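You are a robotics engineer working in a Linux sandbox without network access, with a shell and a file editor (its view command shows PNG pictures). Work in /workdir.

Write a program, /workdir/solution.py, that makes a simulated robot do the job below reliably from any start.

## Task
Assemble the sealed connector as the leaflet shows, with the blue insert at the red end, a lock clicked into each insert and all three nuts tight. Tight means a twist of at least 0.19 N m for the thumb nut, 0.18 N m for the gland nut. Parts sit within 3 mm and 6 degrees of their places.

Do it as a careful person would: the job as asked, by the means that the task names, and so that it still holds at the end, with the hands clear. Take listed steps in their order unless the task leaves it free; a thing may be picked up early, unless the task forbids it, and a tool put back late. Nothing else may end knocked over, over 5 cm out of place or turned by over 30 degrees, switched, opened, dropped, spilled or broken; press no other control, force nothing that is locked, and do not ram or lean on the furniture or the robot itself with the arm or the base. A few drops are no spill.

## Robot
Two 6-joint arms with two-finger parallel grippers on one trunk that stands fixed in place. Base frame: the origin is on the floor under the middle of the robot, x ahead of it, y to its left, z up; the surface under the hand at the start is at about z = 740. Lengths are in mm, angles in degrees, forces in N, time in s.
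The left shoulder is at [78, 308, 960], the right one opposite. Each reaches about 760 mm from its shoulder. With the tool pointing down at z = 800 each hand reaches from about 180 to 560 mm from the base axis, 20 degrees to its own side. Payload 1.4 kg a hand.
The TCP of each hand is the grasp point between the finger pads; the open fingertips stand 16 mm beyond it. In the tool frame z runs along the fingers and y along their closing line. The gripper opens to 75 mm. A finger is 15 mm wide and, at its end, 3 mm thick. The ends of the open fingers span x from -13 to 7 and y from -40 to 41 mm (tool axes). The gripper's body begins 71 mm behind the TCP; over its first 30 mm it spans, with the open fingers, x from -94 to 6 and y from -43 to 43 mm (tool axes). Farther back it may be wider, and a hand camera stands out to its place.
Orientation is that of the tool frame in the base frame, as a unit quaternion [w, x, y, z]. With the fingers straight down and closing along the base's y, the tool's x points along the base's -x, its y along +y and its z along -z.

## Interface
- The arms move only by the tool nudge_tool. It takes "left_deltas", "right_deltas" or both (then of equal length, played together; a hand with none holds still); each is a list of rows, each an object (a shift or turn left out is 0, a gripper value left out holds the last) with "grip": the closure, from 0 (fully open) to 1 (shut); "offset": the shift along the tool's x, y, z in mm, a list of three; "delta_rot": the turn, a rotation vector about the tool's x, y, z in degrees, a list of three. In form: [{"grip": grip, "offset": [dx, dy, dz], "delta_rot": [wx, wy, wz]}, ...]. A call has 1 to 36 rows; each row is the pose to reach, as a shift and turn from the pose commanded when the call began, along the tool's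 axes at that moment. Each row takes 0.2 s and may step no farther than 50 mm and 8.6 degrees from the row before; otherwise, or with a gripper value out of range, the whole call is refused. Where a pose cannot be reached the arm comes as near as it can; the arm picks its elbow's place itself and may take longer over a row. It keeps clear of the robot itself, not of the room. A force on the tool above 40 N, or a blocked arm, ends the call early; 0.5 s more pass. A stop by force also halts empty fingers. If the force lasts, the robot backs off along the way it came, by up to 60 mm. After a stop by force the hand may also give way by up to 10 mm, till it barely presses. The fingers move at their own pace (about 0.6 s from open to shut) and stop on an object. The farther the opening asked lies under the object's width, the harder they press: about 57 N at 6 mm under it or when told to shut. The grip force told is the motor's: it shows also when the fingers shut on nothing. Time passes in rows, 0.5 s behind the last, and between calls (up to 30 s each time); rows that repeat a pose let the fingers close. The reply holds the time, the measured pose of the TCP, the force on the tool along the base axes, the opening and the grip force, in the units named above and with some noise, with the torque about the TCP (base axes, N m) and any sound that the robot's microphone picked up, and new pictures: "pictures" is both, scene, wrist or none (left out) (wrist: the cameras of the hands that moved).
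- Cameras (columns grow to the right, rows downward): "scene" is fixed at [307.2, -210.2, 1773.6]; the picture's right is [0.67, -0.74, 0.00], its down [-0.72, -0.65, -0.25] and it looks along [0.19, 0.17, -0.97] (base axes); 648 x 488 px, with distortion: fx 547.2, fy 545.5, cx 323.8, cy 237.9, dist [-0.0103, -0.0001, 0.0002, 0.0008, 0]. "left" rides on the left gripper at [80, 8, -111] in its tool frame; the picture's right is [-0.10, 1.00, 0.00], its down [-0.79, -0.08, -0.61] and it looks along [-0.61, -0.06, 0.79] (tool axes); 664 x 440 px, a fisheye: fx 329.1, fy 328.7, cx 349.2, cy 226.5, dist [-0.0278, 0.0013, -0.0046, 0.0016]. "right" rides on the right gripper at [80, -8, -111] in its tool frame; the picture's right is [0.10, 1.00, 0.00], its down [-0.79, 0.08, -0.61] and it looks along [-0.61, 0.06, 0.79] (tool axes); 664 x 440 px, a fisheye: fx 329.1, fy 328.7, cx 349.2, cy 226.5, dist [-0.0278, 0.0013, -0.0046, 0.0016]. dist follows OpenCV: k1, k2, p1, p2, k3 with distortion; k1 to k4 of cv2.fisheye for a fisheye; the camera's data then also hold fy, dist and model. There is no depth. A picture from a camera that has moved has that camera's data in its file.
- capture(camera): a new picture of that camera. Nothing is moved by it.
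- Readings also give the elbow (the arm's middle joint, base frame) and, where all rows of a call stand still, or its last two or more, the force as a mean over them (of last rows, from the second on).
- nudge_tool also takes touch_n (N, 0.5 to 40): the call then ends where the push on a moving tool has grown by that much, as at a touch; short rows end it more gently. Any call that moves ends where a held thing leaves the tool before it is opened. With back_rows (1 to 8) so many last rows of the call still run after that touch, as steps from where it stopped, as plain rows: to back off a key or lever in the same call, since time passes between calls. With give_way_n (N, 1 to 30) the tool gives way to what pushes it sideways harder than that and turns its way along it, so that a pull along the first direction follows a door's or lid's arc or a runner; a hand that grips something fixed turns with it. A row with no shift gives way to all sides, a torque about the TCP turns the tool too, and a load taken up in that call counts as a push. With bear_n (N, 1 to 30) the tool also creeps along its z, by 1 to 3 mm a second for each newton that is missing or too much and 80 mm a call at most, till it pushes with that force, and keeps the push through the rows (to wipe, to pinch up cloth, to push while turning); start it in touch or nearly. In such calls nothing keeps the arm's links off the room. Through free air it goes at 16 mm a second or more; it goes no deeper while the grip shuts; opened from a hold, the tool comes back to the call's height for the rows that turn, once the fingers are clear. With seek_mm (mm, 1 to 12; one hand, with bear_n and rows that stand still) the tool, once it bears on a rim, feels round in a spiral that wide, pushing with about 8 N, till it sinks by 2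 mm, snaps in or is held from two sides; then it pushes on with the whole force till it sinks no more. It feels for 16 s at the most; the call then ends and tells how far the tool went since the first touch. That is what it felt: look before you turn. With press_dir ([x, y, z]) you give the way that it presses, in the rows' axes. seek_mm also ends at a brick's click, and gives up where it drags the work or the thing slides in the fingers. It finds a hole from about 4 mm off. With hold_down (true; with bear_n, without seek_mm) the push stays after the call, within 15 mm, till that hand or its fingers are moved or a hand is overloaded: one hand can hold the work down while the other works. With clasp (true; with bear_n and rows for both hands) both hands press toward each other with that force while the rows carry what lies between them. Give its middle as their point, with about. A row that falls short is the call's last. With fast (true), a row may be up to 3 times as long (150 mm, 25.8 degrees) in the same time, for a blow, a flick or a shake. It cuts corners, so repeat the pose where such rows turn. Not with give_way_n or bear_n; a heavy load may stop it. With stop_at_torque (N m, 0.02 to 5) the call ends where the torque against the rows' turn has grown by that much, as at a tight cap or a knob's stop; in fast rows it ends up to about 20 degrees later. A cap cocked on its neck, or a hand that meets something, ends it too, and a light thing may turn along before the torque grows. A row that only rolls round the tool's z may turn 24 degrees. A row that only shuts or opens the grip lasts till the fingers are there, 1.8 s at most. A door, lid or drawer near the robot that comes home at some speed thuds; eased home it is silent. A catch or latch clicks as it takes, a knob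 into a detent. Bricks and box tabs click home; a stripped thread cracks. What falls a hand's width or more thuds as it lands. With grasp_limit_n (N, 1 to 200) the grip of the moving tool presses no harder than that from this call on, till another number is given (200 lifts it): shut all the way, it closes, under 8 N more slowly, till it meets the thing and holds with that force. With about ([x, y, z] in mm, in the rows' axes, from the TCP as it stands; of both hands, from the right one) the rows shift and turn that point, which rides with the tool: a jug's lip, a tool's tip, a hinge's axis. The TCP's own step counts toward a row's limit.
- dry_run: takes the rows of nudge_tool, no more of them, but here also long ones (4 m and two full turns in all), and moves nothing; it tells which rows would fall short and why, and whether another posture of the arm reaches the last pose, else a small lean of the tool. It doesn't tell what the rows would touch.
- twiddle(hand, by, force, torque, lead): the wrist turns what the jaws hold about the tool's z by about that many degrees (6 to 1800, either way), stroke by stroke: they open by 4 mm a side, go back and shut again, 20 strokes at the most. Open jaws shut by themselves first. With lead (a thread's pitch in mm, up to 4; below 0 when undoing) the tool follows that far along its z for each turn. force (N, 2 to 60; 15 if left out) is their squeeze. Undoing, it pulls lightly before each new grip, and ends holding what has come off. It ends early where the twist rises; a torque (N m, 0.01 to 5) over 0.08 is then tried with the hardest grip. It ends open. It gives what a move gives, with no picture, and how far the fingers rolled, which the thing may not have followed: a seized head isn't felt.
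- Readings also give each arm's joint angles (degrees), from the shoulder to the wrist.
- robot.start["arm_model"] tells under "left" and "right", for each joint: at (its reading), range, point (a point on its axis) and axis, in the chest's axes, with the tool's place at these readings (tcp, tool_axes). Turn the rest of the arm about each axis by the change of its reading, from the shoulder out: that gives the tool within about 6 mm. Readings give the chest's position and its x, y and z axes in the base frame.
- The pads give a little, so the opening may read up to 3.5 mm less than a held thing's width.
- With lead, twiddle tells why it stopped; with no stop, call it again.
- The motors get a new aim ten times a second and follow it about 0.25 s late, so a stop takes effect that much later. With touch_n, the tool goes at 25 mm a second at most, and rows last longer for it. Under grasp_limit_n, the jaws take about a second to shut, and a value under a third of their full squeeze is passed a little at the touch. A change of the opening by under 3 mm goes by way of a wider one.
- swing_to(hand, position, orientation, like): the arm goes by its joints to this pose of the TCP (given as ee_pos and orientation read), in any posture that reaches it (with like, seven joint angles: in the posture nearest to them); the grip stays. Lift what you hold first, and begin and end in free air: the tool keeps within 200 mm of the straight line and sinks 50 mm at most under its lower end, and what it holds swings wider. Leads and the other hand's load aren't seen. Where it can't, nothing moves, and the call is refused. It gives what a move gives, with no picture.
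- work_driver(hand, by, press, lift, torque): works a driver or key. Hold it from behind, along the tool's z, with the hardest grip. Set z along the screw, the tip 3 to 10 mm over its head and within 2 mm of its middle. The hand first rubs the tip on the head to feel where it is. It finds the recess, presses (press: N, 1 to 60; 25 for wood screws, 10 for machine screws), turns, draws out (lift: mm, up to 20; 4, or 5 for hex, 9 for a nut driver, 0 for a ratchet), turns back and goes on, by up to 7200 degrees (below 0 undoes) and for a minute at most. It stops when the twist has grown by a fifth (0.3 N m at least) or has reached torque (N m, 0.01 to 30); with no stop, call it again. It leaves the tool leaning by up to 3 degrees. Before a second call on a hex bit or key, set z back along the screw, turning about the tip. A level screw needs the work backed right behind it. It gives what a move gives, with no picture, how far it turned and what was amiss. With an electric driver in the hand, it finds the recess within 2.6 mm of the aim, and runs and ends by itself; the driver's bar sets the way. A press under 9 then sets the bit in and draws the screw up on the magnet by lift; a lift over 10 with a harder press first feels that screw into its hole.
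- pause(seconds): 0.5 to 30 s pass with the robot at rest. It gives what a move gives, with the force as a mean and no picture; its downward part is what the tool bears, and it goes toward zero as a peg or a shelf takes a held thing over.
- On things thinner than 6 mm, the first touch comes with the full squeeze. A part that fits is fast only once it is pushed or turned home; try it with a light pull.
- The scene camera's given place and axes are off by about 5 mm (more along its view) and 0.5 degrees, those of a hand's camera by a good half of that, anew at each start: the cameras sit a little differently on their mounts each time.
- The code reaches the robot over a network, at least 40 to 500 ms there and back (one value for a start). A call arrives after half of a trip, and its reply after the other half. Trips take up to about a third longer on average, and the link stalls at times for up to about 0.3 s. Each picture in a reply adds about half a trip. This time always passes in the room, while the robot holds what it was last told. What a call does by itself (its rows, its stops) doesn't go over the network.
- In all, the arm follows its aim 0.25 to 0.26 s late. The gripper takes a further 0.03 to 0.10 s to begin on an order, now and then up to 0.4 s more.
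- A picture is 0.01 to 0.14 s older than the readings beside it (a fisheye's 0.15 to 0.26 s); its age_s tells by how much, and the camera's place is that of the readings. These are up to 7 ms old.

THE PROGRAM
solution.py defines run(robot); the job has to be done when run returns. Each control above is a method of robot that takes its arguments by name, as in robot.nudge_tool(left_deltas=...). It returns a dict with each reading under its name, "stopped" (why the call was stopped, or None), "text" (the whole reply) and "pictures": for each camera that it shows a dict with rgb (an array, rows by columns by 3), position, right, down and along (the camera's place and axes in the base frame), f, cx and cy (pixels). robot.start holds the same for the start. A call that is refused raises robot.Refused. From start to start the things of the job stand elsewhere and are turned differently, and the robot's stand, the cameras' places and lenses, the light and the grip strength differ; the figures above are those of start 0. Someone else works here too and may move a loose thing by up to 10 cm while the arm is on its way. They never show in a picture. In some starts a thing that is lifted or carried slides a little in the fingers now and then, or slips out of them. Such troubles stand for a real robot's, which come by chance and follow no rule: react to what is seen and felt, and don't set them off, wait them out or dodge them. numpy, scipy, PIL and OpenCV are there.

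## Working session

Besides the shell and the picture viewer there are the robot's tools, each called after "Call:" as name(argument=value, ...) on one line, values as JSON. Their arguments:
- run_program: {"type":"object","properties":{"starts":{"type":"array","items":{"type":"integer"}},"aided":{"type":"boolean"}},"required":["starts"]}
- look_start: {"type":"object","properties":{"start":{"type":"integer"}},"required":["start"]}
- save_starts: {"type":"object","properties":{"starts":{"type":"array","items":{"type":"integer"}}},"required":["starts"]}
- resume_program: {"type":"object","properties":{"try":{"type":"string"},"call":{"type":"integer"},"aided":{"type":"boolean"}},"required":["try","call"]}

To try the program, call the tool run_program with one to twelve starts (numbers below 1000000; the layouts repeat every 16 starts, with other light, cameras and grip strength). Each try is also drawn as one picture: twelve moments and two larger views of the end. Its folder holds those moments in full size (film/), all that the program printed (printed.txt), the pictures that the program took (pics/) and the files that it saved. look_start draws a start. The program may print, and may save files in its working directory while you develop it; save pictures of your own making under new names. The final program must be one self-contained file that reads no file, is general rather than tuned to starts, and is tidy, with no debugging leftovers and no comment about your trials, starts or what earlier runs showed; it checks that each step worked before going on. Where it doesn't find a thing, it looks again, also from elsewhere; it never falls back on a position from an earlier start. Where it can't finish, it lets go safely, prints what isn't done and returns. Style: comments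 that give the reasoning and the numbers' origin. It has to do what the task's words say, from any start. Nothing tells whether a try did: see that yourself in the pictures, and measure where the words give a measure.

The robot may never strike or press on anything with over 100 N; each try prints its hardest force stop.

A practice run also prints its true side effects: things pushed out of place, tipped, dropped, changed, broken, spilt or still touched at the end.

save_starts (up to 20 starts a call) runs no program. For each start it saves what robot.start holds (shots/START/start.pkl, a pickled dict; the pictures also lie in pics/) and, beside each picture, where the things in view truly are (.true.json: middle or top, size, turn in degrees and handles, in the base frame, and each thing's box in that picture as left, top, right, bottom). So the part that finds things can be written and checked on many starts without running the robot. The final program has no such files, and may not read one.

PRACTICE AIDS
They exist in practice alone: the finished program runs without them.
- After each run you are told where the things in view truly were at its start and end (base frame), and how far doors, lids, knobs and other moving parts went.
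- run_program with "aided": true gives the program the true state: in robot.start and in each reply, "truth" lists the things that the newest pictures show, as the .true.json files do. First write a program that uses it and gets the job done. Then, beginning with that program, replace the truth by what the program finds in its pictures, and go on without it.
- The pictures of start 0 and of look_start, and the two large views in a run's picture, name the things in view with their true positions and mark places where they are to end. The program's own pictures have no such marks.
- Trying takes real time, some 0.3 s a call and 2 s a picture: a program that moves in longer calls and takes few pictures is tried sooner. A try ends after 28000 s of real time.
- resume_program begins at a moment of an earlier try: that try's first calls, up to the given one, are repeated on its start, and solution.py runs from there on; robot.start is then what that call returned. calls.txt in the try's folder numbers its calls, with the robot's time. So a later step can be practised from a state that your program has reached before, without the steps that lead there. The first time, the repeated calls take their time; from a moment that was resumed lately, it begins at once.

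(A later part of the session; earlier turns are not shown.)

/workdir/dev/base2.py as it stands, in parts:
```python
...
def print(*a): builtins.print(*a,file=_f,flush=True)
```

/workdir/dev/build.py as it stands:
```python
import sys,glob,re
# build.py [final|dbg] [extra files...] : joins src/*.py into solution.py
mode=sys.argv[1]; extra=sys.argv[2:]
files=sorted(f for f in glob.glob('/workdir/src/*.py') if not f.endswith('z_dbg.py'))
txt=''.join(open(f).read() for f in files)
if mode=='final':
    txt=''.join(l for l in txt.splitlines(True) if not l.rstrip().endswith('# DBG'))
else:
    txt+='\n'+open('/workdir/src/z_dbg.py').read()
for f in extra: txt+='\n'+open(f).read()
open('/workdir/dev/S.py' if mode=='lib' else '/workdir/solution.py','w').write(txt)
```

Call:
run_program(starts=[49,57,58,62,51,48,52,63,61,53,59,56])

```text
start 49: the program ran to its end; ended at 2214 s after 1064 calls; force stops 0; side effects: none; picture: runs/034_start49/film.png
truly, at the start (base frame, mm): connector shell middle [527.0, 37.0, 780.0], turned -164.0 degrees; blue contact insert middle [592.0, 123.0, 758.0], turned -113.0 degrees; white contact insert middle [309.0, 193.0, 758.0], turned 179.0 degrees; green contact insert middle [520.0, 168.0, 758.0], turned 81.0 degrees; yellow contact insert middle [374.0, 173.0, 758.0], turned -79.0 degrees; gasket middle [333.0, 88.0, 745.0], turned 22.0 degrees; connector hood middle [518.0, -129.0, 768.0], turned 88.0 degrees; insert lock middle [422.0, 168.0, 750.0], turned 99.0 degrees; insert lock middle [352.0, 216.0, 750.0], turned 29.0 degrees; insert lock middle [465.0, 319.0, 750.0], turned 168.0 degrees; insert lock middle [634.0, 268.0, 750.0], turned 60.0 degrees; thumb nut middle [455.0, -57.0, 747.0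], turned -134.0 degrees; thumb nut middle [393.0, -93.0, 747.0], turned -33.0 degrees; gland nut middle [315.0, -122.0, 749.0], turned -80.0 degrees; gasket rest middle [353.0, 35.0, 746.0], turned -90.0 degrees; peg tub middle [350.0, 355.0, 760.0], turned -90.0 degrees
truly, at the end (base frame, mm): connector shell middle [384.0, -197.0, 780.0], turned 178.0 degrees; gasket middle [385.0, -198.0, 758.0], turned -2.0 degrees; connector hood middle [385.0, -198.0, 789.0], turned -2.0 degrees; thumb nut middle [448.0, -200.0, 814.0], turned -62.0 degrees; thumb nut middle [320.0, -195.0, 814.0], turned 92.0 degrees; gland nut middle [385.0, -198.0, 817.0], turned -122.0 degrees; peg tub middle [350.0, 355.0, 760.0], turned -90.0 degrees; clothes peg middle [350.0, 480.0, 745.0], turned -10.0 degrees; lock rack middle [460.0, 257.0, 748.0], turned -90.0 degrees; orange t-shirt middle [548.0, 597.0, 766.0], its own corners (two of the hem, then the upper outer ends) [[567.0, 596.0, 741.0], [515.0, 639.0, 741.0], [482.0, 666.0, 745.0], [635.0, 551.0, 741.0]], the middle of its top edge [508.0, 705.0, 741.0], 24% lying open
fit the blue insert: the place for the thumb nut is not free
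fit the lock: the lock has slipped
fit the lock: the right arm was stopped on its way
fit the thumb nut: the right arm was stopped on its way
fit the thumb nut: the thumb nut is upside down
fit the thumb nut: the thumb nut is upside down
The connector is assembled and its nuts are tight.

start 57: the program ran to its end; ended at 1931 s after 954 calls; force stops 1, the hardest at 40 N; side effects: none; picture: runs/034_start57/film.png
truly, at the start (base frame, mm): connector shell middle [555.0, -44.0, 780.0], turned 0.0 degrees; blue contact insert middle [451.0, 75.0, 758.0], turned 13.0 degrees; white contact insert middle [515.0, 105.0, 758.0], turned -18.0 degrees; green contact insert middle [635.0, 60.0, 758.0], turned 163.0 degrees; yellow contact insert middle [448.0, 18.0, 758.0], turned -118.0 degrees; gasket middle [283.0, -63.0, 742.0], turned -82.0 degrees; connector hood middle [551.0, -193.0, 768.0], turned -16.0 degrees; insert lock middle [386.0, 209.0, 757.0], turned -3.0 degrees; insert lock middle [585.0, 101.0, 750.0], turned -147.0 degrees; insert lock middle [505.0, 305.0, 750.0], turned 159.0 degrees; insert lock middle [572.0, 29.0, 750.0], turned -152.0 degrees; thumb nut middle [394.0, -174.0, 747.0], turned 86.0 degrees; thumb nut middle [298.0, -178.0, 747.0], turned 44.0 degrees; gland nut middle [367.0, -240.0, 749.0], turned -97.0 degrees; gasket rest middle [353.0, -15.0, 746.0], turned -90.0 degrees; lock rack middle [455.0, 206.0, 748.0], turned -93.0 degrees
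truly, at the end (base frame, mm): connector shell middle [433.0, -148.0, 780.0], turned 67.0 degrees; blue contact insert middle [420.0, -181.0, 764.0], turned 67.0 degrees; white contact insert middle [429.0, -159.0, 764.0], turned 68.0 degrees; green contact insert middle [438.0, -137.0, 764.0], turned 68.0 degrees; yellow contact insert middle [447.0, -115.0, 764.0], turned -113.0 degrees; gasket middle [434.0, -148.0, 758.0], turned -112.0 degrees; connector hood middle [434.0, -148.0, 789.0], turned 67.0 degrees; insert lock middle [438.0, -137.0, 782.0], turned -112.0 degrees; insert lock middle [429.0, -159.0, 782.0], turned -112.0 degrees; insert lock middle [447.0, -115.0, 782.0], turned 69.0 degrees; insert lock middle [420.0, -181.0, 782.0], turned -112.0 degrees; thumb nut middle [458.0, -89.0, 814.0], turned -50.0 degrees; thumb nut middle [409.0, -207.0, 814.0], turned -142.0 degrees; gland nut middle [434.0, -148.0, 817.0], turned 134.0 degrees; clothes peg middle [350.0, 430.0, 745.0], turned -10.0 degrees; peg tub middle [350.0, 305.0, 760.0], turned -90.0 degrees
fit the lock: the fingers did not close on the lock
fit the lock: the fingers did not close on the lock
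The connector is assembled and its nuts are tight.

start 58: the program ran to its end; ended at 1532 s after 783 calls; force stops 0; side effects: none; picture: runs/034_start58/film.png
truly, at the start (base frame, mm): connector shell middle [462.0, -68.0, 780.0], turned -96.0 degrees; blue contact insert middle [469.0, 110.0, 758.0], turned 169.0 degrees; white contact insert middle [238.0, 33.0, 758.0], turned 165.0 degrees; green contact insert middle [589.0, -4.0, 758.0], turned 45.0 degrees; yellow contact insert middle [358.0, -2.0, 758.0], turned -154.0 degrees; gasket middle [268.0, 161.0, 742.0], turned 86.0 degrees; connector hood middle [486.0, -215.0, 768.0], turned -7.0 degrees; insert lock middle [335.0, 93.0, 750.0], turned -99.0 degrees; insert lock middle [496.0, 159.0, 750.0], turned 75.0 degrees; insert lock middle [400.0, 79.0, 750.0], turned 123.0 degrees; insert lock middle [547.0, 110.0, 750.0], turned 177.0 degrees; thumb nut middle [368.0, -188.0, 747.0], turned 45.0 degrees; thumb nut middle [310.0, -144.0, 747.0], turned -113.0 degrees; gland nut middle [240.0, -71.0, 749.0], turned -141.0 degrees; clothes peg middle [300.0, 430.0, 745.0], turned -10.0 degrees; peg tub middle [300.0, 305.0, 760.0], turned -90.0 degrees
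truly, at the end (base frame, mm): connector shell middle [407.0, -54.0, 780.0], turned -60.0 degrees; blue contact insert middle [389.0, -23.0, 764.0], turned 120.0 degrees; white contact insert middle [401.0, -44.0, 764.0], turned 120.0 degrees; green contact insert middle [413.0, -65.0, 764.0], turned -60.0 degrees; yellow contact insert middle [425.0, -85.0, 764.0], turned 120.0 degrees; gasket middle [408.0, -55.0, 758.0], turned 120.0 degrees; connector hood middle [407.0, -55.0, 789.0], turned 120.0 degrees; insert lock middle [389.0, -23.0, 782.0], turned -61.0 degrees; insert lock middle [413.0, -65.0, 782.0], turned 119.0 degrees; insert lock middle [401.0, -44.0, 782.0], turned 119.0 degrees; insert lock middle [425.0, -85.0, 782.0], turned 120.0 degrees; thumb nut middle [439.0, -110.0, 814.0], turned -140.0 degrees; thumb nut middle [375.0, 1.0, 814.0], turned 162.0 degrees; gland nut middle [407.0, -55.0, 817.0], turned 11.0 degrees; clothes peg middle [300.0, 430.0, 745.0], turned -10.0 degrees; peg tub middle [300.0, 305.0, 760.0], turned -90.0 degrees
The connector is assembled and its nuts are tight.

start 62: the program ran to its end; ended at 1760 s after 855 calls; force stops 0; side effects: none; picture: runs/034_start62/film.png
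truly, at the start (base frame, mm): connector shell middle [533.0, -23.0, 780.0], turned 173.0 degrees; blue contact insert middle [603.0, 121.0, 758.0], turned 9.0 degrees; white contact insert middle [383.0, 111.0, 758.0], turned 117.0 degrees; green contact insert middle [535.0, 58.0, 758.0], turned 169.0 degrees; yellow contact insert middle [430.0, 68.0, 758.0], turned -86.0 degrees; gasket middle [329.0, -6.0, 749.0], turned 103.0 degrees; connector hood middle [538.0, -131.0, 768.0], turned 163.0 degrees; insert lock middle [371.0, 163.0, 757.0], turned 1.0 degrees; insert lock middle [417.0, 164.0, 757.0], turned 1.0 degrees; insert lock middle [556.0, 132.0, 750.0], turned -75.0 degrees; insert lock middle [596.0, 56.0, 750.0], turned -5.0 degrees; thumb nut middle [471.0, -249.0, 747.0], turned -36.0 degrees; thumb nut middle [301.0, -117.0, 747.0], turned 171.0 degrees; gland nut middle [331.0, -184.0, 749.0], turned -27.0 degrees; gasket rest middle [355.0, -70.0, 746.0], turned -92.0 degrees; clothes peg middle [350.0, 380.0, 745.0], turned -10.0 degrees
truly, at the end (base frame, mm): connector shell middle [432.0, -242.0, 780.0], turned -156.0 degrees; blue contact insert middle [465.0, -228.0, 764.0], turned 24.0 degrees; white contact insert middle [443.0, -237.0, 764.0], turned -156.0 degrees; green contact insert middle [421.0, -247.0, 764.0], turned -156.0 degrees; yellow contact insert middle [399.0, -257.0, 764.0], turned -156.0 degrees; gasket middle [432.0, -242.0, 758.0], turned 24.0 degrees; connector hood middle [432.0, -242.0, 789.0], turned -156.0 degrees; insert lock middle [465.0, -228.0, 782.0], turned 23.0 degrees; insert lock middle [443.0, -237.0, 782.0], turned 24.0 degrees; insert lock middle [421.0, -247.0, 782.0], turned 25.0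 degrees; insert lock middle [399.0, -257.0, 782.0], turned 25.0 degrees; thumb nut middle [490.0, -216.0, 814.0], turned -3.0 degrees; thumb nut middle [374.0, -269.0, 814.0], turned -129.0 degrees; gland nut middle [432.0, -242.0, 817.0], turned -93.0 degrees; clothes peg middle [350.0, 380.0, 745.0], turned -10.0 degrees; peg tub middle [350.0, 255.0, 760.0], turned -90.0 degrees
The connector is assembled and its nuts are tight.

start 51: the program ran to its end; ended at 1662 s after 850 calls; force stops 0; side effects: none; picture: runs/034_start51/film.png
truly, at the start (base frame, mm): connector shell middle [537.0, -47.0, 780.0], turned -149.0 degrees; blue contact insert middle [610.0, 99.0, 758.0], turned -80.0 degrees; white contact insert middle [287.0, 96.0, 758.0], turned 84.0 degrees; green contact insert middle [616.0, 164.0, 758.0], turned 37.0 degrees; yellow contact insert middle [489.0, 138.0, 758.0], turned -110.0 degrees; gasket middle [488.0, 79.0, 742.0], turned -180.0 degrees; connector hood middle [544.0, -193.0, 768.0], turned 178.0 degrees; insert lock middle [273.0, 222.0, 750.0], turned 34.0 degrees; insert lock middle [472.0, 314.0, 750.0], turned 22.0 degrees; insert lock middle [453.0, 273.0, 750.0], turned 89.0 degrees; insert lock middle [607.0, 209.0, 750.0], turned -62.0 degrees; thumb nut middle [409.0, -77.0, 747.0], turned 179.0 degrees; thumb nut middle [342.0, -148.0, 747.0], turned 135.0 degrees; gland nut middle [365.0, -230.0, 749.0], turned -76.0 degrees; gasket rest middle [353.0, -15.0, 746.0], turned -90.0 degrees; peg tub middle [350.0, 305.0, 760.0], turned -90.0 degrees
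truly, at the end (base frame, mm): connector shell middle [346.0, -173.0, 780.0], turned 131.0 degrees; gasket middle [346.0, -174.0, 758.0], turned 132.0 degrees; connector hood middle [345.0, -173.0, 789.0], turned 132.0 degrees; insert lock middle [322.0, -146.0, 782.0], turned -50.0 degrees; thumb nut middle [304.0, -125.0, 814.0], turned -148.0 degrees; thumb nut middle [388.0, -221.0, 814.0], turned 65.0 degrees; gland nut middle [345.0, -173.0, 817.0], turned -150.0 degrees; clothes peg middle [350.0, 430.0, 745.0], turned -10.0 degrees; peg tub middle [350.0, 305.0, 760.0], turned -90.0 degrees; orange t-shirt middle [548.0, 547.0, 766.0], its own corners (two of the hem, then the upper outer ends) [[567.0, 546.0, 741.0], [515.0, 589.0, 741.0], [482.0, 616.0, 745.0], [635.0, 501.0, 741.0]], the middle of its top edge [508.0, 655.0, 741.0], 24% lying open; lock rack middle [460.0, 207.0, 748.0], turned -90.0 degrees
The connector is assembled and its nuts are tight.

start 48: the program ran to its end; ended at 1783 s after 914 calls; force stops 0; side effects: none; picture: runs/034_start48/film.png
truly, at the start (base frame, mm): connector shell middle [583.0, -84.0, 780.0], turned 71.0 degrees; blue contact insert middle [692.0, 17.0, 758.0], turned 180.0 degrees; white contact insert middle [359.0, 72.0, 758.0], turned -51.0 degrees; green contact insert middle [676.0, 118.0, 758.0], turned 74.0 degrees; yellow contact insert middle [388.0, 28.0, 758.0], turned -97.0 degrees; gasket middle [420.0, -117.0, 749.0], turned 16.0 degrees; connector hood middle [522.0, -284.0, 768.0], turned 87.0 degrees; insert lock middle [455.0, 111.0, 757.0], turned 5.0 degrees; insert lock middle [557.0, 209.0, 750.0], turned -104.0 degrees; insert lock middle [547.0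, 118.0, 757.0], turned 5.0 degrees; insert lock middle [637.0, 138.0, 744.0], turned -176.0 degrees; thumb nut middle [387.0, -249.0, 747.0], turned 130.0 degrees; thumb nut middle [408.0, -335.0, 747.0], turned -165.0 degrees; gland nut middle [324.0, -277.0, 749.0], turned 158.0 degrees; gasket rest middle [393.0, -100.0, 746.0], turned -102.0 degrees; clothes peg middle [400.0, 330.0, 745.0], turned -10.0 degrees
truly, at the end (base frame, mm): connector shell middle [429.0, -275.0, 780.0], turned 83.0 degrees; blue contact insert middle [424.0, -311.0, 764.0], turned -97.0 degrees; white contact insert middle [427.0, -288.0, 764.0], turned -97.0 degrees; green contact insert middle [430.0, -264.0, 764.0], turned 83.0 degrees; yellow contact insert middle [433.0, -240.0, 764.0], turned -97.0 degrees; gasket middle [428.0, -275.0, 758.0], turned 83.0 degrees; connector hood middle [429.0, -275.0, 789.0], turned 83.0 degrees; insert lock middle [424.0, -311.0, 782.0], turned -98.0 degrees; insert lock middle [430.0, -264.0, 782.0], turned 83.0 degrees; insert lock middle [427.0, -288.0, 782.0], turned -96.0 degrees; insert lock middle [433.0, -240.0, 782.0], turned 82.0 degrees; thumb nut middle [436.0, -212.0, 814.0], turned -31.0 degrees; thumb nut middle [421.0, -339.0, 814.0], turned 72.0 degrees; gland nut middle [429.0, -275.0, 817.0], turned 145.0 degrees; clothes peg middle [400.0, 330.0, 745.0], turned -10.0 degrees; peg tub middle [400.0, 205.0, 760.0], turned -90.0 degrees
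The connector is assembled and its nuts are tight.

start 52: the program ran to its end; ended at 699 s after 304 calls; force stops 1, the hardest at 43 N; side effects: none; picture: runs/034_start52/film.png
truly, at the start (base frame, mm): connector shell middle [512.0, -73.0, 780.0], turned 60.0 degrees; blue contact insert middle [535.0, 55.0, 758.0], turned 161.0 degrees; white contact insert middle [495.0, 148.0, 758.0], turned -9.0 degrees; green contact insert middle [603.0, 206.0, 758.0], turned 96.0 degrees; yellow contact insert middle [502.0, 102.0, 758.0], turned 99.0 degrees; gasket middle [369.0, -118.0, 755.0], turned -91.0 degrees; connector hood middle [575.0, -236.0, 768.0], turned -8.0 degrees; insert lock middle [325.0, 255.0, 744.0], turned 95.0 degrees; insert lock middle [531.0, 287.0, 750.0], turned -156.0 degrees; insert lock middle [523.0, 243.0, 744.0], turned -17.0 degrees; insert lock middle [598.0, 155.0, 750.0], turned 93.0 degrees; thumb nut middle [373.0, -130.0, 747.0], turned 152.0 degrees; thumb nut middle [385.0, -205.0, 747.0], turned 180.0 degrees; gland nut middle [290.0, -127.0, 749.0], turned -17.0 degrees; clothes peg middle [350.0, 430.0, 745.0], turned -10.0 degrees; peg tub middle [350.0, 305.0, 760.0], turned -90.0 degrees
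truly, at the end (base frame, mm): connector shell middle [267.0, 3.0, 780.0], turned 92.0 degrees; blue contact insert middle [269.0, -33.0, 764.0], turned 92.0 degrees; white contact insert middle [311.0, 29.0, 758.0], turned -180.0 degrees; green contact insert middle [267.0, 15.0, 764.0], turned 92.0 degrees; yellow contact insert middle [267.0, 39.0, 764.0], turned 91.0 degrees; gasket middle [373.0, -117.0, 754.0], turned -94.0 degrees; connector hood middle [575.0, -236.0, 768.0], turned -8.0 degrees; insert lock middle [325.0, 255.0, 744.0], turned 95.0 degrees; insert lock middle [269.0, -33.0, 782.0], turned 92.0 degrees; insert lock middle [523.0, 243.0, 744.0], turned -17.0 degrees; insert lock middle [311.0, 29.0, 776.0], turned -1.0 degrees; thumb nut middle [373.0, -130.0, 747.0], turned 152.0 degrees; thumb nut middle [385.0, -205.0, 747.0], turned 180.0 degrees; gland nut middle [442.0, -232.0, 749.0], turned 91.0 degrees; clothes peg middle [350.0, 430.0, 745.0], turned -10.0 degrees; peg tub middle [350.0, 305.0, 760.0], turned -90.0 degrees
fit the lock: the shell is not where it was
fit the lock: the place for the lock is not free
fit the lock: the place for the lock is not free
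fit the lock: the place for the lock is not free
fit the lock: the place for the lock is not free
fit the lock: the place for the lock is not free
fit the lock: the place for the lock is not free
fit the lock: the place for the lock is not free
set down what is held: the place for the lock is not free
set down what is held: the place for the lock is not free
set down what is held: the place for the lock is not free
Not done: fit the lock; fit the lock; fit the lock; click the locks home; fit the gasket; fit the hood; fit the thumb nut; tighten the thumb nut; fit the thumb nut; tighten the thumb nut; fit the gland nut; tighten the gland nut

start 63: the program ran to its end; ended at 1886 s after 849 calls; force stops 0; side effects: none; picture: runs/034_start63/film.png
truly, at the start (base frame, mm): connector shell middle [487.0, -56.0, 780.0], turned 72.0 degrees; blue contact insert middle [466.0, 78.0, 758.0], turned -111.0 degrees; white contact insert middle [342.0, 158.0, 758.0], turned -47.0 degrees; green contact insert middle [587.0, 90.0, 758.0], turned -19.0 degrees; yellow contact insert middle [463.0, 138.0, 758.0], turned 40.0 degrees; gasket middle [326.0, 46.0, 745.0], turned 16.0 degrees; connector hood middle [634.0, -29.0, 768.0], turned 62.0 degrees; insert lock middle [289.0, 158.0, 750.0], turned -4.0 degrees; insert lock middle [367.0, 208.0, 750.0], turned -31.0 degrees; insert lock middle [512.0, 195.0, 757.0], turned -2.0 degrees; insert lock middle [520.0, 344.0, 750.0], turned 134.0 degrees; thumb nut middle [373.0, -121.0, 747.0], turned 12.0 degrees; thumb nut middle [358.0, -212.0, 747.0], turned 176.0 degrees; gland nut middle [295.0, -156.0, 749.0], turned 27.0 degrees; gasket rest middle [353.0, -15.0, 746.0], turned -90.0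 degrees; clothes peg middle [350.0, 430.0, 745.0], turned -10.0 degrees
truly, at the end (base frame, mm): connector shell middle [441.0, -164.0, 780.0], turned 98.0 degrees; blue contact insert middle [446.0, -200.0, 764.0], turned 98.0 degrees; white contact insert middle [443.0, -176.0, 764.0], turned -82.0 degrees; green contact insert middle [439.0, -152.0, 764.0], turned 98.0 degrees; yellow contact insert middle [436.0, -128.0, 764.0], turned -82.0 degrees; gasket middle [440.0, -165.0, 758.0], turned 99.0 degrees; connector hood middle [441.0, -164.0, 789.0], turned 99.0 degrees; insert lock middle [446.0, -200.0, 782.0], turned 99.0 degrees; insert lock middle [443.0, -176.0, 782.0], turned 98.0 degrees; insert lock middle [436.0, -128.0, 782.0], turned -81.0 degrees; insert lock middle [439.0, -152.0, 782.0], turned -82.0 degrees; thumb nut middle [450.0, -228.0, 814.0], turned 162.0 degrees; thumb nut middle [431.0, -101.0, 814.0], turned 152.0 degrees; gland nut middle [441.0, -164.0, 817.0], turned -6.0 degrees; clothes peg middle [350.0, 430.0, 745.0], turned -10.0 degrees; peg tub middle [350.0, 305.0, 760.0], turned -90.0 degrees
The connector is assembled and its nuts are tight.

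start 61: the program ran to its end; ended at 1861 s after 822 calls; force stops 0; side effects: none; picture: runs/034_start61/film.png
truly, at the start (base frame, mm): connector shell middle [489.0, 25.0, 780.0], turned -93.0 degrees; blue contact insert middle [614.0, 89.0, 758.0], turned 22.0 degrees; white contact insert middle [325.0, 163.0, 758.0], turned 128.0 degrees; green contact insert middle [560.0, 31.0, 758.0], turned 40.0 degrees; yellow contact insert middle [433.0, 205.0, 758.0], turned -82.0 degrees; gasket middle [339.0, 18.0, 753.0], turned 49.0 degrees; connector hood middle [615.0, -122.0, 768.0], turned 84.0 degrees; insert lock middle [307.0, 217.0, 750.0], turned -123.0 degrees; insert lock middle [325.0, 258.0, 750.0], turned -155.0 degrees; insert lock middle [383.0, 199.0, 750.0], turned -4.0 degrees; insert lock middle [486.0, 313.0, 750.0], turned 73.0 degrees; thumb nut middle [410.0, -75.0, 747.0], turned -124.0 degrees; thumb nut middle [454.0, -178.0, 747.0], turned 65.0 degrees; gland nut middle [333.0, -131.0, 749.0], turned 166.0 degrees; gasket rest middle [353.0, 35.0, 746.0], turned -90.0 degrees; lock rack middle [460.0, 257.0, 748.0], turned -90.0 degrees
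truly, at the end (base frame, mm): connector shell middle [386.0, -81.0, 780.0], turned -150.0 degrees; blue contact insert middle [417.0, -62.0, 764.0], turned -150.0 degrees; white contact insert middle [396.0, -74.0, 764.0], turned -150.0 degrees; green contact insert middle [375.0, -86.0, 764.0], turned 30.0 degrees; yellow contact insert middle [355.0, -99.0, 764.0], turned -150.0 degrees; gasket middle [386.0, -81.0, 758.0], turned 30.0 degrees; connector hood middle [386.0, -80.0, 789.0], turned 31.0 degrees; insert lock middle [417.0, -62.0, 782.0], turned 30.0 degrees; insert lock middle [355.0, -99.0, 782.0], turned 32.0 degrees; insert lock middle [375.0, -86.0, 782.0], turned -150.0 degrees; insert lock middle [396.0, -74.0, 782.0], turned -150.0 degrees; thumb nut middle [330.0, -113.0, 814.0], turned -175.0 degrees; thumb nut middle [441.0, -48.0, 814.0], turned 13.0 degrees; gland nut middle [386.0, -80.0, 817.0], turned -29.0 degrees; peg tub middle [350.0, 355.0, 760.0], turned -90.0 degrees; clothes peg middle [350.0, 480.0, 745.0], turned -10.0 degrees
fit the gasket: the gasket stands 5 mm too high
The connector is assembled and its nuts are tight.

start 53: the program ran to its end; ended at 1559 s after 759 calls; force stops 0; side effects: none; picture: runs/034_start53/film.png
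truly, at the start (base frame, mm): connector shell middle [529.0, -42.0, 780.0], turned 11.0 degrees; blue contact insert middle [582.0, 51.0, 758.0], turned -28.0 degrees; white contact insert middle [379.0, 157.0, 758.0], turned -172.0 degrees; green contact insert middle [600.0, 114.0, 758.0], turned 163.0 degrees; yellow contact insert middle [451.0, 165.0, 758.0], turned -3.0 degrees; gasket middle [345.0, 35.0, 754.0], turned -91.0 degrees; connector hood middle [568.0, -149.0, 768.0], turned 7.0 degrees; insert lock middle [505.0, 187.0, 750.0], turned -170.0 degrees; insert lock middle [505.0, 274.0, 757.0], turned -6.0 degrees; insert lock middle [551.0, 269.0, 757.0], turned -6.0 degrees; insert lock middle [509.0, 120.0, 750.0], turned 95.0 degrees; thumb nut middle [418.0, -133.0, 747.0], turned 96.0 degrees; thumb nut middle [336.0, -206.0, 747.0], turned 66.0 degrees; gland nut middle [277.0, -16.0, 749.0], turned -42.0 degrees; clothes peg middle [350.0, 480.0, 745.0], turned -10.0 degrees; peg tub middle [350.0, 355.0, 760.0], turned -90.0 degrees
truly, at the end (base frame, mm): connector shell middle [385.0, -94.0, 780.0], turned 16.0 degrees; blue contact insert middle [351.0, -104.0, 764.0], turned -164.0 degrees; white contact insert middle [374.0, -98.0, 764.0], turned 16.0 degrees; green contact insert middle [397.0, -91.0, 764.0], turned 16.0 degrees; yellow contact insert middle [420.0, -85.0, 764.0], turned -164.0 degrees; gasket middle [385.0, -95.0, 758.0], turned -164.0 degrees; connector hood middle [385.0, -95.0, 789.0], turned 16.0 degrees; insert lock middle [351.0, -104.0, 782.0], turned -163.0 degrees; insert lock middle [397.0, -91.0, 782.0], turned -165.0 degrees; insert lock middle [420.0, -85.0, 782.0], turned 16.0 degrees; insert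 lock middle [374.0, -98.0, 782.0], turned -163.0 degrees; thumb nut middle [323.0, -112.0, 814.0], turned 102.0 degrees; thumb nut middle [447.0, -77.0, 814.0], turned -88.0 degrees; gland nut middle [385.0, -95.0, 817.0], turned 76.0 degrees; peg tub middle [350.0, 355.0, 760.0], turned -90.0 degrees; clothes peg middle [350.0, 480.0, 745.0], turned -10.0 degrees
The connector is assembled and its nuts are tight.

start 59: the program ran to its end; ended at 1691 s after 853 calls; force stops 0; side effects: none; picture: runs/034_start59/film.png
truly, at the start (base frame, mm): connector shell middle [479.0, -82.0, 780.0], turned -106.0 degrees; blue contact insert middle [432.0, 88.0, 758.0], turned 2.0 degrees; white contact insert middle [239.0, 23.0, 758.0], turned -139.0 degrees; green contact insert middle [524.0, 49.0, 758.0], turned 40.0 degrees; yellow contact insert middle [310.0, 47.0, 758.0], turned 172.0 degrees; gasket middle [353.0, -121.0, 754.0], turned -69.0 degrees; connector hood middle [488.0, -253.0, 768.0], turned 1.0 degrees; insert lock middle [361.0, 54.0, 750.0], turned 97.0 degrees; insert lock middle [300.0, 105.0, 750.0], turned -35.0 degrees; insert lock middle [526.0, 96.0, 750.0], turned -60.0 degrees; insert lock middle [460.0, 231.0, 750.0], turned 152.0 degrees; thumb nut middle [234.0, -125.0, 747.0], turned 169.0 degrees; thumb nut middle [244.0, -202.0, 747.0], turned 10.0 degrees; gland nut middle [283.0, -261.0, 749.0], turned 147.0 degrees; gasket rest middle [341.0, -99.0, 746.0], turned -104.0 degrees; clothes peg middle [300.0, 380.0, 745.0], turned -10.0 degrees
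truly, at the end (base frame, mm): connector shell middle [438.0, -128.0, 780.0], turned -79.0 degrees; blue contact insert middle [432.0, -92.0, 764.0], turned 100.0 degrees; white contact insert middle [436.0, -116.0, 764.0], turned 100.0 degrees; green contact insert middle [441.0, -139.0, 764.0], turned 101.0 degrees; yellow contact insert middle [445.0, -163.0, 764.0], turned -79.0 degrees; gasket middle [439.0, -127.0, 758.0], turned -79.0 degrees; connector hood middle [438.0, -128.0, 789.0], turned 101.0 degrees; insert lock middle [432.0, -92.0, 782.0], turned 101.0 degrees; insert lock middle [436.0, -116.0, 782.0], turned -80.0 degrees; insert lock middle [441.0, -139.0, 782.0], turned -79.0 degrees; insert lock middle [445.0, -163.0, 782.0], turned -79.0 degrees; thumb nut middle [450.0, -191.0, 814.0], turned 85.0 degrees; thumb nut middle [427.0, -65.0, 814.0], turned 47.0 degrees; gland nut middle [438.0, -128.0, 817.0], turned -161.0 degrees; clothes peg middle [300.0, 380.0, 745.0], turned -10.0 degrees; peg tub middle [300.0, 255.0, 760.0], turned -90.0 degrees
fit the lock: the left arm was stopped on its way
fit the lock: the left arm was stopped on its way
fit the lock: the lock has slipped
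fit the lock: the right arm was stopped on its way
The connector is assembled and its nuts are tight.

start 56: the program ran to its end; ended at 1832 s after 944 calls; force stops 0; side effects: none; picture: runs/034_start56/film.png
truly, at the start (base frame, mm): connector shell middle [545.0, -8.0, 780.0], turned 1.0 degrees; blue contact insert middle [496.0, 111.0, 758.0], turned -90.0 degrees; white contact insert middle [411.0, 98.0, 758.0], turned -149.0 degrees; green contact insert middle [513.0, 152.0, 758.0], turned -122.0 degrees; yellow contact insert middle [505.0, 61.0, 758.0], turned -19.0 degrees; gasket middle [284.0, 66.0, 742.0], turned 91.0 degrees; connector hood middle [526.0, -120.0, 768.0], turned 28.0 degrees; insert lock middle [373.0, 143.0, 750.0], turned 93.0 degrees; insert lock middle [402.0, 200.0, 750.0], turned -144.0 degrees; insert lock middle [515.0, 202.0, 750.0], turned -24.0 degrees; insert lock middle [627.0, 246.0, 750.0], turned -169.0 degrees; thumb nut middle [413.0, -94.0, 747.0], turned -116.0 degrees; thumb nut middle [414.0, -4.0, 747.0], turned -55.0 degrees; gland nut middle [384.0, -148.0, 749.0], turned -97.0 degrees; gasket rest middle [353.0, 35.0, 746.0], turned -90.0 degrees; lock rack middle [460.0, 257.0, 748.0], turned -90.0 degrees
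truly, at the end (base frame, mm): connector shell middle [409.0, -138.0, 780.0], turned -8.0 degrees; blue contact insert middle [374.0, -133.0, 764.0], turned 172.0 degrees; white contact insert middle [398.0, -136.0, 764.0], turned 172.0 degrees; green contact insert middle [421.0, -140.0, 764.0], turned -8.0 degrees; yellow contact insert middle [445.0, -143.0, 764.0], turned 172.0 degrees; gasket middle [410.0, -138.0, 758.0], turned -8.0 degrees; connector hood middle [409.0, -138.0, 789.0], turned -8.0 degrees; insert lock middle [374.0, -133.0, 782.0], turned -9.0 degrees; insert lock middle [398.0, -136.0, 782.0], turned 172.0 degrees; insert lock middle [421.0, -140.0, 782.0], turned 172.0 degrees; insert lock middle [445.0, -143.0, 782.0], turned -9.0 degrees; thumb nut middle [346.0, -129.0, 814.0], turned -138.0 degrees; thumb nut middle [473.0, -147.0, 814.0], turned -179.0 degrees; gland nut middle [409.0, -138.0, 817.0], turned 177.0 degrees; peg tub middle [350.0, 355.0, 760.0], turned -90.0 degrees; clothes peg middle [350.0, 480.0, 745.0], turned -10.0 degrees
fit the lock: the lock does not go in
The connector is assembled and its nuts are tight.
```

```bash
cd /workdir/runs; ls 034_start52 034_start52/film | head -40; ls 034_start52/pics | wc -l; head -c 1500 034_start52/calls.txt; echo; sed -n 195,304p 034_start52/calls.txt | cut -c1-230
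```

```text
034_start52:
calls.txt
film
film.png
pics
printed.txt
solution.py

034_start52/film:
00_0s.png
01_25s.png
02_68s.png
03_96s.png
04_160s.png
05_211s.png
06_253s.png
07_316s.png
08_393s.png
09_485s.png
10_569s.png
11_699s.png
198
1 2.9 s nudge_tool
2 6.2 s nudge_tool
3 8.9 s nudge_tool
4 11.5 s nudge_tool
5 14.3 s nudge_tool
6 16.5 s nudge_tool
7 19.2 s nudge_tool
8 24.0 s nudge_tool
9 24.8 s nudge_tool
10 27.9 s nudge_tool
11 30.7 s nudge_tool
12 33.1 s nudge_tool
13 35.9 s nudge_tool
14 38.1 s nudge_tool
15 40.7 s nudge_tool
16 67.9 s nudge_tool
17 71.7 s nudge_tool
18 74.7 s nudge_tool
19 78.5 s nudge_tool
20 82.9 s nudge_tool
21 87.4 s nudge_tool
22 89.3 s nudge_tool
23 93.3 s nudge_tool
24 96.3 s nudge_tool
25 100.0 s nudge_tool
26 134.4 s nudge_tool
27 135.9 s nudge_tool
28 139.6 s nudge_tool
29 141.0 s nudge_tool
30 142.1 s nudge_tool
31 143.6 s nudge_tool
32 144.7 s nudge_tool
33 145.8 s nudge_tool
34 147.2 s nudge_tool
35 151.8 s nudge_tool
36 153.3 s nudge_tool
37 154.8 s nudge_tool
38 156.1 s nudge_tool
39 157.1 s nudge_tool
40 159.0 s nudge_tool
41 160.1 s nudge_tool
42 161.2 s nudge_tool
43 162.2 s nudge_tool
44 163.3 s nudge_tool
45 164.6 s nudge_tool
46 166.3 s nudge_tool
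47 176.0 s nudge_tool
48 178.3 s nudge_tool
49 179.7 s nudge_tool
50 180.8 s nudge_tool
51 182.3 s nudge_tool
52 183.4 s nudge_tool
53 184.5 s nudge_tool
54 185.9 s nudge_tool
55 190.5 s nudge_tool
56 192.6 s nudge_tool
57 193.7 s nudge_tool
58 194.9 s nudge_tool
59 196.8 s nudge_tool
60 197.9 s nudge_tool
61 199.0 s nudge_tool
62 200.7 s nudge_tool
63 206.0 s nudge_tool
64 206.8 s nudge_tool
65 211.2 s nudge_tool
66 212.5 s nudge_tool
67 213.9 s nudge_tool
68 215.1 s nudge_tool
69 216.3 s nudge_tool
70 217.4 s nudge_t
195 445.7 s nudge_tool
196 448.0 s nudge_tool
197 450.3 s nudge_tool
198 453.3 s nudge_tool
199 455.2 s nudge_tool
200 457.3 s nudge_tool
201 458.6 s nudge_tool
202 459.9 s nudge_tool
203 460.9 s nudge_tool
204 462.0 s nudge_tool
205 463.1 s nudge_tool
206 464.2 s nudge_tool
207 465.7 s nudge_tool
208 467.1 s nudge_tool
209 472.5 s nudge_tool
210 473.6 s nudge_tool
211 474.7 s nudge_tool
212 476.0 s nudge_tool
213 477.2 s nudge_tool
214 478.3 s nudge_tool
215 479.4 s nudge_tool
216 480.9 s nudge_tool
217 485.4 s nudge_tool
218 486.5 s nudge_tool
219 487.9 s nudge_tool
220 489.0 s nudge_tool
221 490.1 s nudge_tool
222 492.0 s nudge_tool
223 493.0 s nudge_tool
224 494.1 s nudge_tool
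225 495.8 s nudge_tool
226 500.7 s nudge_tool
227 502.9 s nudge_tool
228 506.5 s nudge_tool
229 507.8 s nudge_tool
230 508.8 s nudge_tool
231 510.3 s nudge_tool
232 511.4 s nudge_tool
233 512.5 s nudge_tool
234 514.0 s nudge_tool
235 518.5 s nudge_tool
236 519.9 s nudge_tool
237 521.0 s nudge_tool
238 523.3 s nudge_tool
239 525.5 s nudge_tool
240 528.6 s nudge_tool
241 530.4 s nudge_tool
242 532.5 s nudge_tool
243 533.8 s nudge_tool
244 535.4 s nudge_tool
245 537.1 s nudge_tool
246 539.4 s nudge_tool
247 541.5 s nudge_tool
248 544.5 s nudge_tool
249 546.4 s nudge_tool
250 548.5 s nudge_tool
251 549.8 s nudge_tool
252 551.1 s nudge_tool
253 552.7 s nudge_tool
254 555.0 s nudge_tool
255 557.4 s nudge_tool
256 560.5 s nudge_tool
257 562.3 s nudge_tool
258 564.4 s nudge_tool
259 565.7 s nudge_tool
260 567.4 s nudge_tool
261 569.0 s nudge_tool
262 571.6 s nudge_tool
263 573.9 s nudge_tool
264 575.1 s nudge_tool
265 576.0 s nudge_tool
266 577.7 s nudge_tool
267 580.4 s nudge_tool
268 584.6 s nudge_tool
269 588.6 s nudge_tool
270 592.2 s nudge_tool
271 595.8 s nudge_tool
272 611.9 s nudge_tool
273 613.3 s nudge_tool
274 617.0 s nudge_tool
275 621.0 s nudge_tool
276 622.3 s nudge_tool
277 625.6 s nudge_tool
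278 630.0 s nudge_tool
279 631.2 s nudge_tool
280 634.9 s nudge_tool
281 639.4 s nudge_tool
282 640.8 s nudge_tool
283 644.7 s nudge_tool
284 649.1 s nudge_tool
285 650.5 s nudge_tool
286 654.2 s nudge_tool
287 658.2 s nudge_tool
288 659.6 s nudge_tool
289 662.9 s nudge_tool
290 667.1 s nudge_tool
291 668.5 s nudge_tool
292 672.8 s nudge_tool
293 674.1 s nudge_tool
294 678.7 s nudge_tool
295 681.6 s nudge_tool
296 682.8 s nudge_tool
297 687.3 s nudge_tool
298 688.2 s nudge_tool
299 689.4 s nudge_tool
300 690.5 s nudge_tool
301 691.6 s nudge_tool
302 693.2 s nudge_tool
303 697.7 s nudge_tool
304 698.7 s nudge_tool
```

View /workdir/runs/034_start52/film.png

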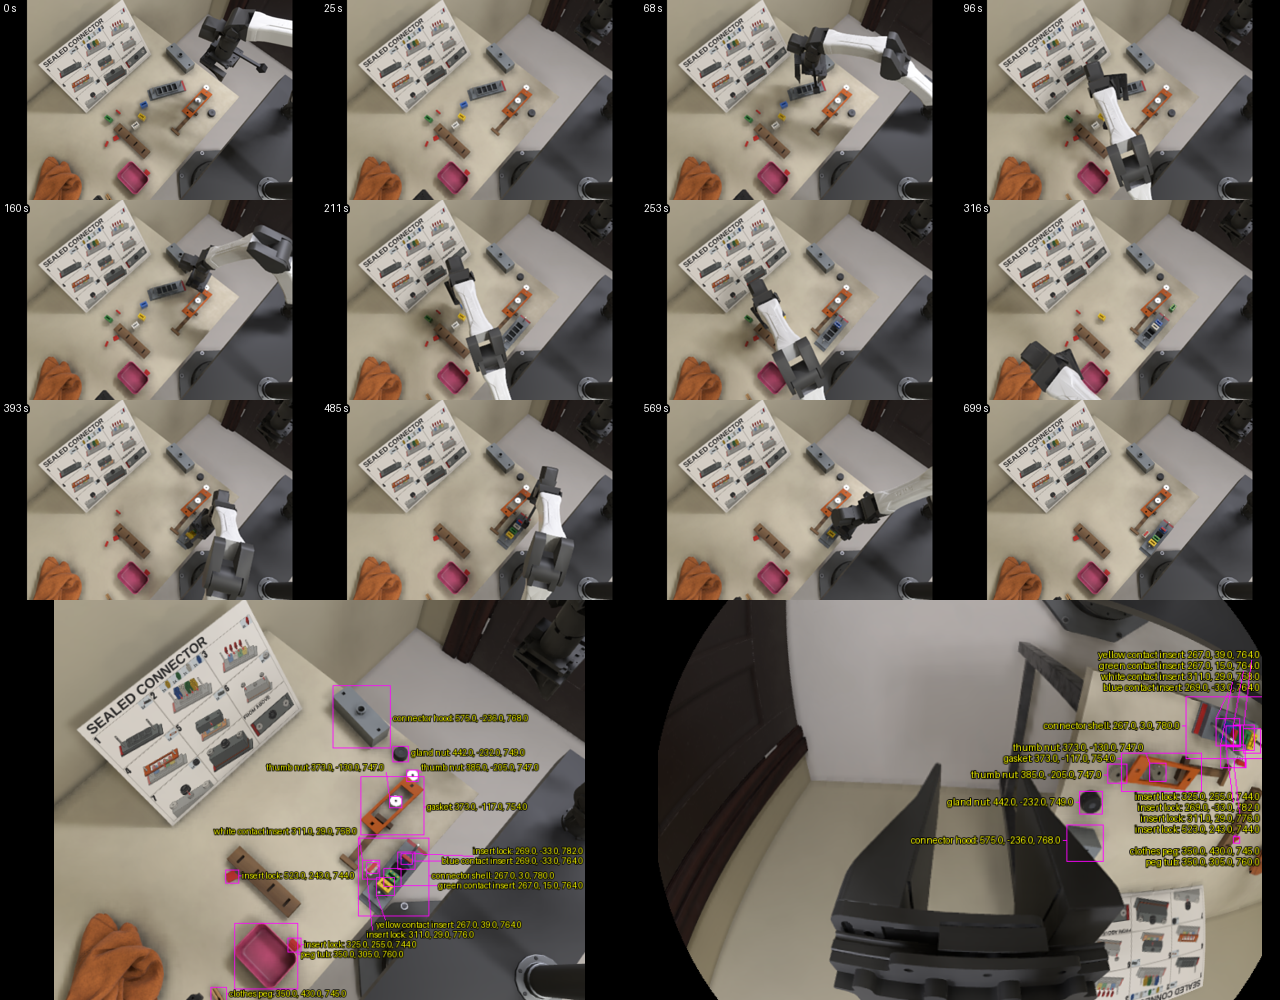

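```bash
cd /workdir/runs/034_start52/pics; ls | grep png | tr '\n' ' '; cat $(ls *.json | tail -1); cat /workdir/dev/H.py
```

```text
000_left.png 000_right.png 000_scene.png 002_left.png 004_left.png 005_left.png 007_left.png 008_left.png 009_left.png 014_right.png 015_right.png 017_right.png 018_right.png 020_right.png 021_right.png 022_right.png 024_right.png 025_right.png 027_right.png 031_left.png 033_left.png 034_left.png 036_left.png 040_right.png 047_right.png 050_right.png 061_right.png 064_right.png 070_right.png 072_right.png 080_right.png 085_left.png 091_left.png 094_left.png 095_left.png 109_left.png 110_left.png 117_left.png 119_left.png 121_left.png 131_left.png 132_left.png 138_left.png 141_left.png 148_left.png 152_right.png 158_right.png 162_right.png 163_right.png 178_right.png 182_left.png 189_left.png 191_left.png 192_left.png 206_left.png 208_left.png 215_left.png 218_left.png 219_left.png 227_left.png 228_left.png 241_left.png 243_left.png 249_left.png 252_left.png 259_left.png 262_right.png 269_right.png 272_right.png 273_right.png 280_right.png 281_right.png 289_right.png 290_right.png 297_right.png 299_right.png 303_right.png 304_right.png 305_right.png 306_right.png 307_right.png 308_right.png 309_right.png 312_right.png 313_right.png 315_right.png 316_right.png 318_right.png 319_right.png 321_right.png 323_right.png 325_right.png 326_right.png 328_right.png 329_right.png 331_right.png 335_right.png 338_right.png 342_right.png {"position": [242.8, 26.5, 958.0], "right": [-0.0466, 0.9985, 0.0273], "down": [0.8562, 0.0258, 0.5161], "along": [0.5147, 0.0475, -0.8561], "f": 329.1, "cx": 349.2, "cy": 226.5, "fy": 328.7, "dist": [-0.0278, 0.0013, -0.0046, 0.0016], "model": "fisheye", "age_s": 0.199}import os,sys,pickle,glob,time,subprocess
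os.environ['OFFLINE']='1'
subprocess.run([sys.executable,'/workdir/dev/build.py','lib'])
sys.path.insert(0,'/workdir/dev')
import S
from S import *
class Fake:
    def __init__(s,start): s.start=start; s.truth=start.get('truth')
def records(run):
    f=open(f'/workdir/runs/{run}/views.pkl','rb')
    while True:
        try: yield pickle.load(f)
        except EOFError: return
def load(run,only=None,calibrated=False):
    robot=Fake(pickle.load(open(f'/workdir/runs/{run}/start.pkl','rb')))
    arms={s:Arm(robot,s) for s in('left','right')}; views=[]
    for i,v in enumerate(records(run)):
        if only is not None and i not in only: views.append(None); continue
        a=arms[v['side']]; a.reading=v['reading']; a.opening=v['opening']
        if calibrated: a.correct(v['errors']); a.mount=v['mount']
        d=dict(v['data']); d['rgb']=cv2.imdecode(d['rgb'],1)
        w=View(d,a); w.truth=v['truth']; w.call=v['call']; w.rec=v; views.append(w)
    return robot,arms,views
def tpose(t):
    return frame(rot(0,0,t['yaw']),[*t['centre'][:2],t['foot_top_z'][0]])
def overlay(view,items,scale=3,pad=25,box=None):
    """items: (shape,pose) ; crop round them"""
    U=[]
    for shape,pose in items:
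        p,_=shape.edges(apply(inv(pose),view.eye)); U.append(view.project(apply(pose,p)))
    A=np.vstack(U) if U else None
    x0,y0,x1,y1=box or (*np.maximum(A.min(0)-pad,0).astype(int),*np.minimum(A.max(0)+pad,view.size).astype(int))
    im=view.data['rgb'][y0:y1,x0:x1,::-1]
    if im.size==0: return np.zeros((10,10,3),np.uint8)
    im=cv2.resize(im,None,fx=scale,fy=scale,interpolation=cv2.INTER_CUBIC)
    for k,uv in enumerate(U):
        for u in (uv-[x0,y0]+.5)*scale-.5: cv2.circle(im,tuple((u*16).astype(int)),12,[(0,255,0),(255,0,255),(255,255,0)][k%3],-1,cv2.LINE_AA,4)
    return im
def sheet(ims,out='/tmp/a.png',width=1900):
    rows=[[]]
    for i in ims:
        i=i[:,:width]
        if sum(j.shape[1]+4 for j in rows[-1])+i.shape[1]>width: rows.append([])
        rows[-1].append(i)
    H=sum(max(j.shape[0] for j in r)+4 for r in rows if r); M=np.zeros((H,max(sum(j.shape[1]+4 for j in r) for r in rows),3),np.uint8); y=0
    for r in rows:
        if not r: continue
        x=0
        for j in r: M[y:y+j.shape[0],x:x+j.shape[1]]=j; x+=j.shape[1]+4
        y+=max(j.shape[0] for j in r)+4
    cv2.imwrite(out,M)
RUNS=[f'005_start{s}' for s in (0,1,2,3,4,5,6,9,12,13,14,15)]
def dims(make,g,obs,its=6,fixed=(),prior=1.0,verbose=True):
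    """obs: list of dict(views,pose,spread,prior,margin); joint fit of shape numbers"""
    keys=[k for k in g if k not in fixed]
    for it in range(its):
        A=np.zeros((len(keys),)*2);b=np.zeros(len(keys)); sh=make(g); sc=[]
        alt=[make({**g,k:g[k]+.003}) for k in keys]
        for o in obs:
            f=Fit(o['views'],sh,o['pose'],o['spread'],prior=o['prior'],windows=(3,2,1.5) if it else (5,3.5,2.5,2),margin=o.get('margin',1.0)); o['pose']=P=f.pose; sc.append(f.score); o['score']=f.score
            if f.score<o.get('least',.4): continue
            Jp=[];Jg=[];M=[];W=[]; c=apply(P,f.pivot)
            for v in o['views']:
                eye=apply(inv(P),v.eye); E=lambda s:Shape((),s.points,s.tangents,s.rounds).edges(eye)
                p,t=E(sh); vis=~sh.hides(p,eye); p=apply(P,p); vis&=v.shows(p) if o.get('margin',1) else True
                if not vis.any(): continue
                uv,n=v.normals(p,t@P[:3,:3].T); w=3 if it<its-2 else 2; m,con=v.find_edges(uv,n,w)
                sl=np.stack([((v.project(p+.05*a)-uv)*n).sum(1)/.05 for a in np.eye(3)],1)
                Jp.append(np.c_[sl,np.radians(np.cross(p-c,sl))])
                Jg.append(np.stack([((apply(P,q)-p)*sl).sum(1)/.003 if len(q:=E(s)[0])==len(p) else 0*m for s in alt],1))
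                M.append(m);W.append(vis*np.clip(con/FAINT-.8,0,1)/(1+(m/(.3*w))**2))
            Jp,Jg,M,W=np.vstack(Jp),np.vstack(Jg),np.concatenate(M),np.concatenate(W)
            St=np.diag(1/np.array(o['spread'],float)**2); back=np.r_[apply(o['prior'],f.pivot)-c,rotvec(o['prior'][:3,:3]@P[:3,:3].T)]
            Hpp=Jp.T@(Jp*W[:,None])+St;Hpg=Jp.T@(Jg*W[:,None]);K=np.linalg.solve(Hpp,Hpg)
            A+=Jg.T@(Jg*W[:,None])-Hpg.T@K;b+=Jg.T@(W*M)-K.T@(Jp.T@(W*M)+St@back)
        x=np.linalg.solve(A+prior*np.eye(len(keys)),b)
        for k,d in zip(keys,x): g[k]+=float(d)
        if verbose and it in(0,its-2,its-1): print({k:round(x,2) for k,x in g.items()},'score',np.round(np.percentile(sc,[10,50,90]),2))
    return g
```

```bash
cd /workdir/dev; cat > ps.py <<'EOF'
# ps.py run scale cols crop(x0,y0,x1,y1|-) n1 n2 ... : contact sheet of a run's pictures
import sys,glob,cv2,numpy as np
run,scale,cols,crop=sys.argv[1],float(sys.argv[2]),int(sys.argv[3]),sys.argv[4]
fs=sorted(glob.glob(f'/workdir/runs/{run}/pics/*.png'),key=lambda f:int(f.split('/')[-1].split('_')[0])); num=lambda f:int(f.split('/')[-1].split('_')[0])
sel=[]
for a in sys.argv[5:]:
    lo,hi=(a.split('-')+[a])[:2]; sel+=[f for f in fs if int(lo)<=num(f)<=int(hi)]
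ims=[]
for f in sel:
    im=cv2.imread(f)
    if crop!='-': x0,y0,x1,y1=map(int,crop.split(',')); im=im[y0:y1,x0:x1]
    im=cv2.resize(im,None,fx=scale,fy=scale,interpolation=cv2.INTER_AREA if scale<1 else cv2.INTER_CUBIC)
    cv2.putText(im,f.split('/')[-1][:-4],(4,14),0,.5,(0,255,255),1,cv2.LINE_AA); ims.append(im)
while len(ims)%cols: ims.append(0*ims[0])
cv2.imwrite('/tmp/a.png',np.vstack([np.hstack(ims[i:i+cols]) for i in range(0,len(ims),cols)])); print(len(sel))
EOF
python ps.py 034_start52 1.1 4 170,40,530,340 269-312
```

```text
17
```

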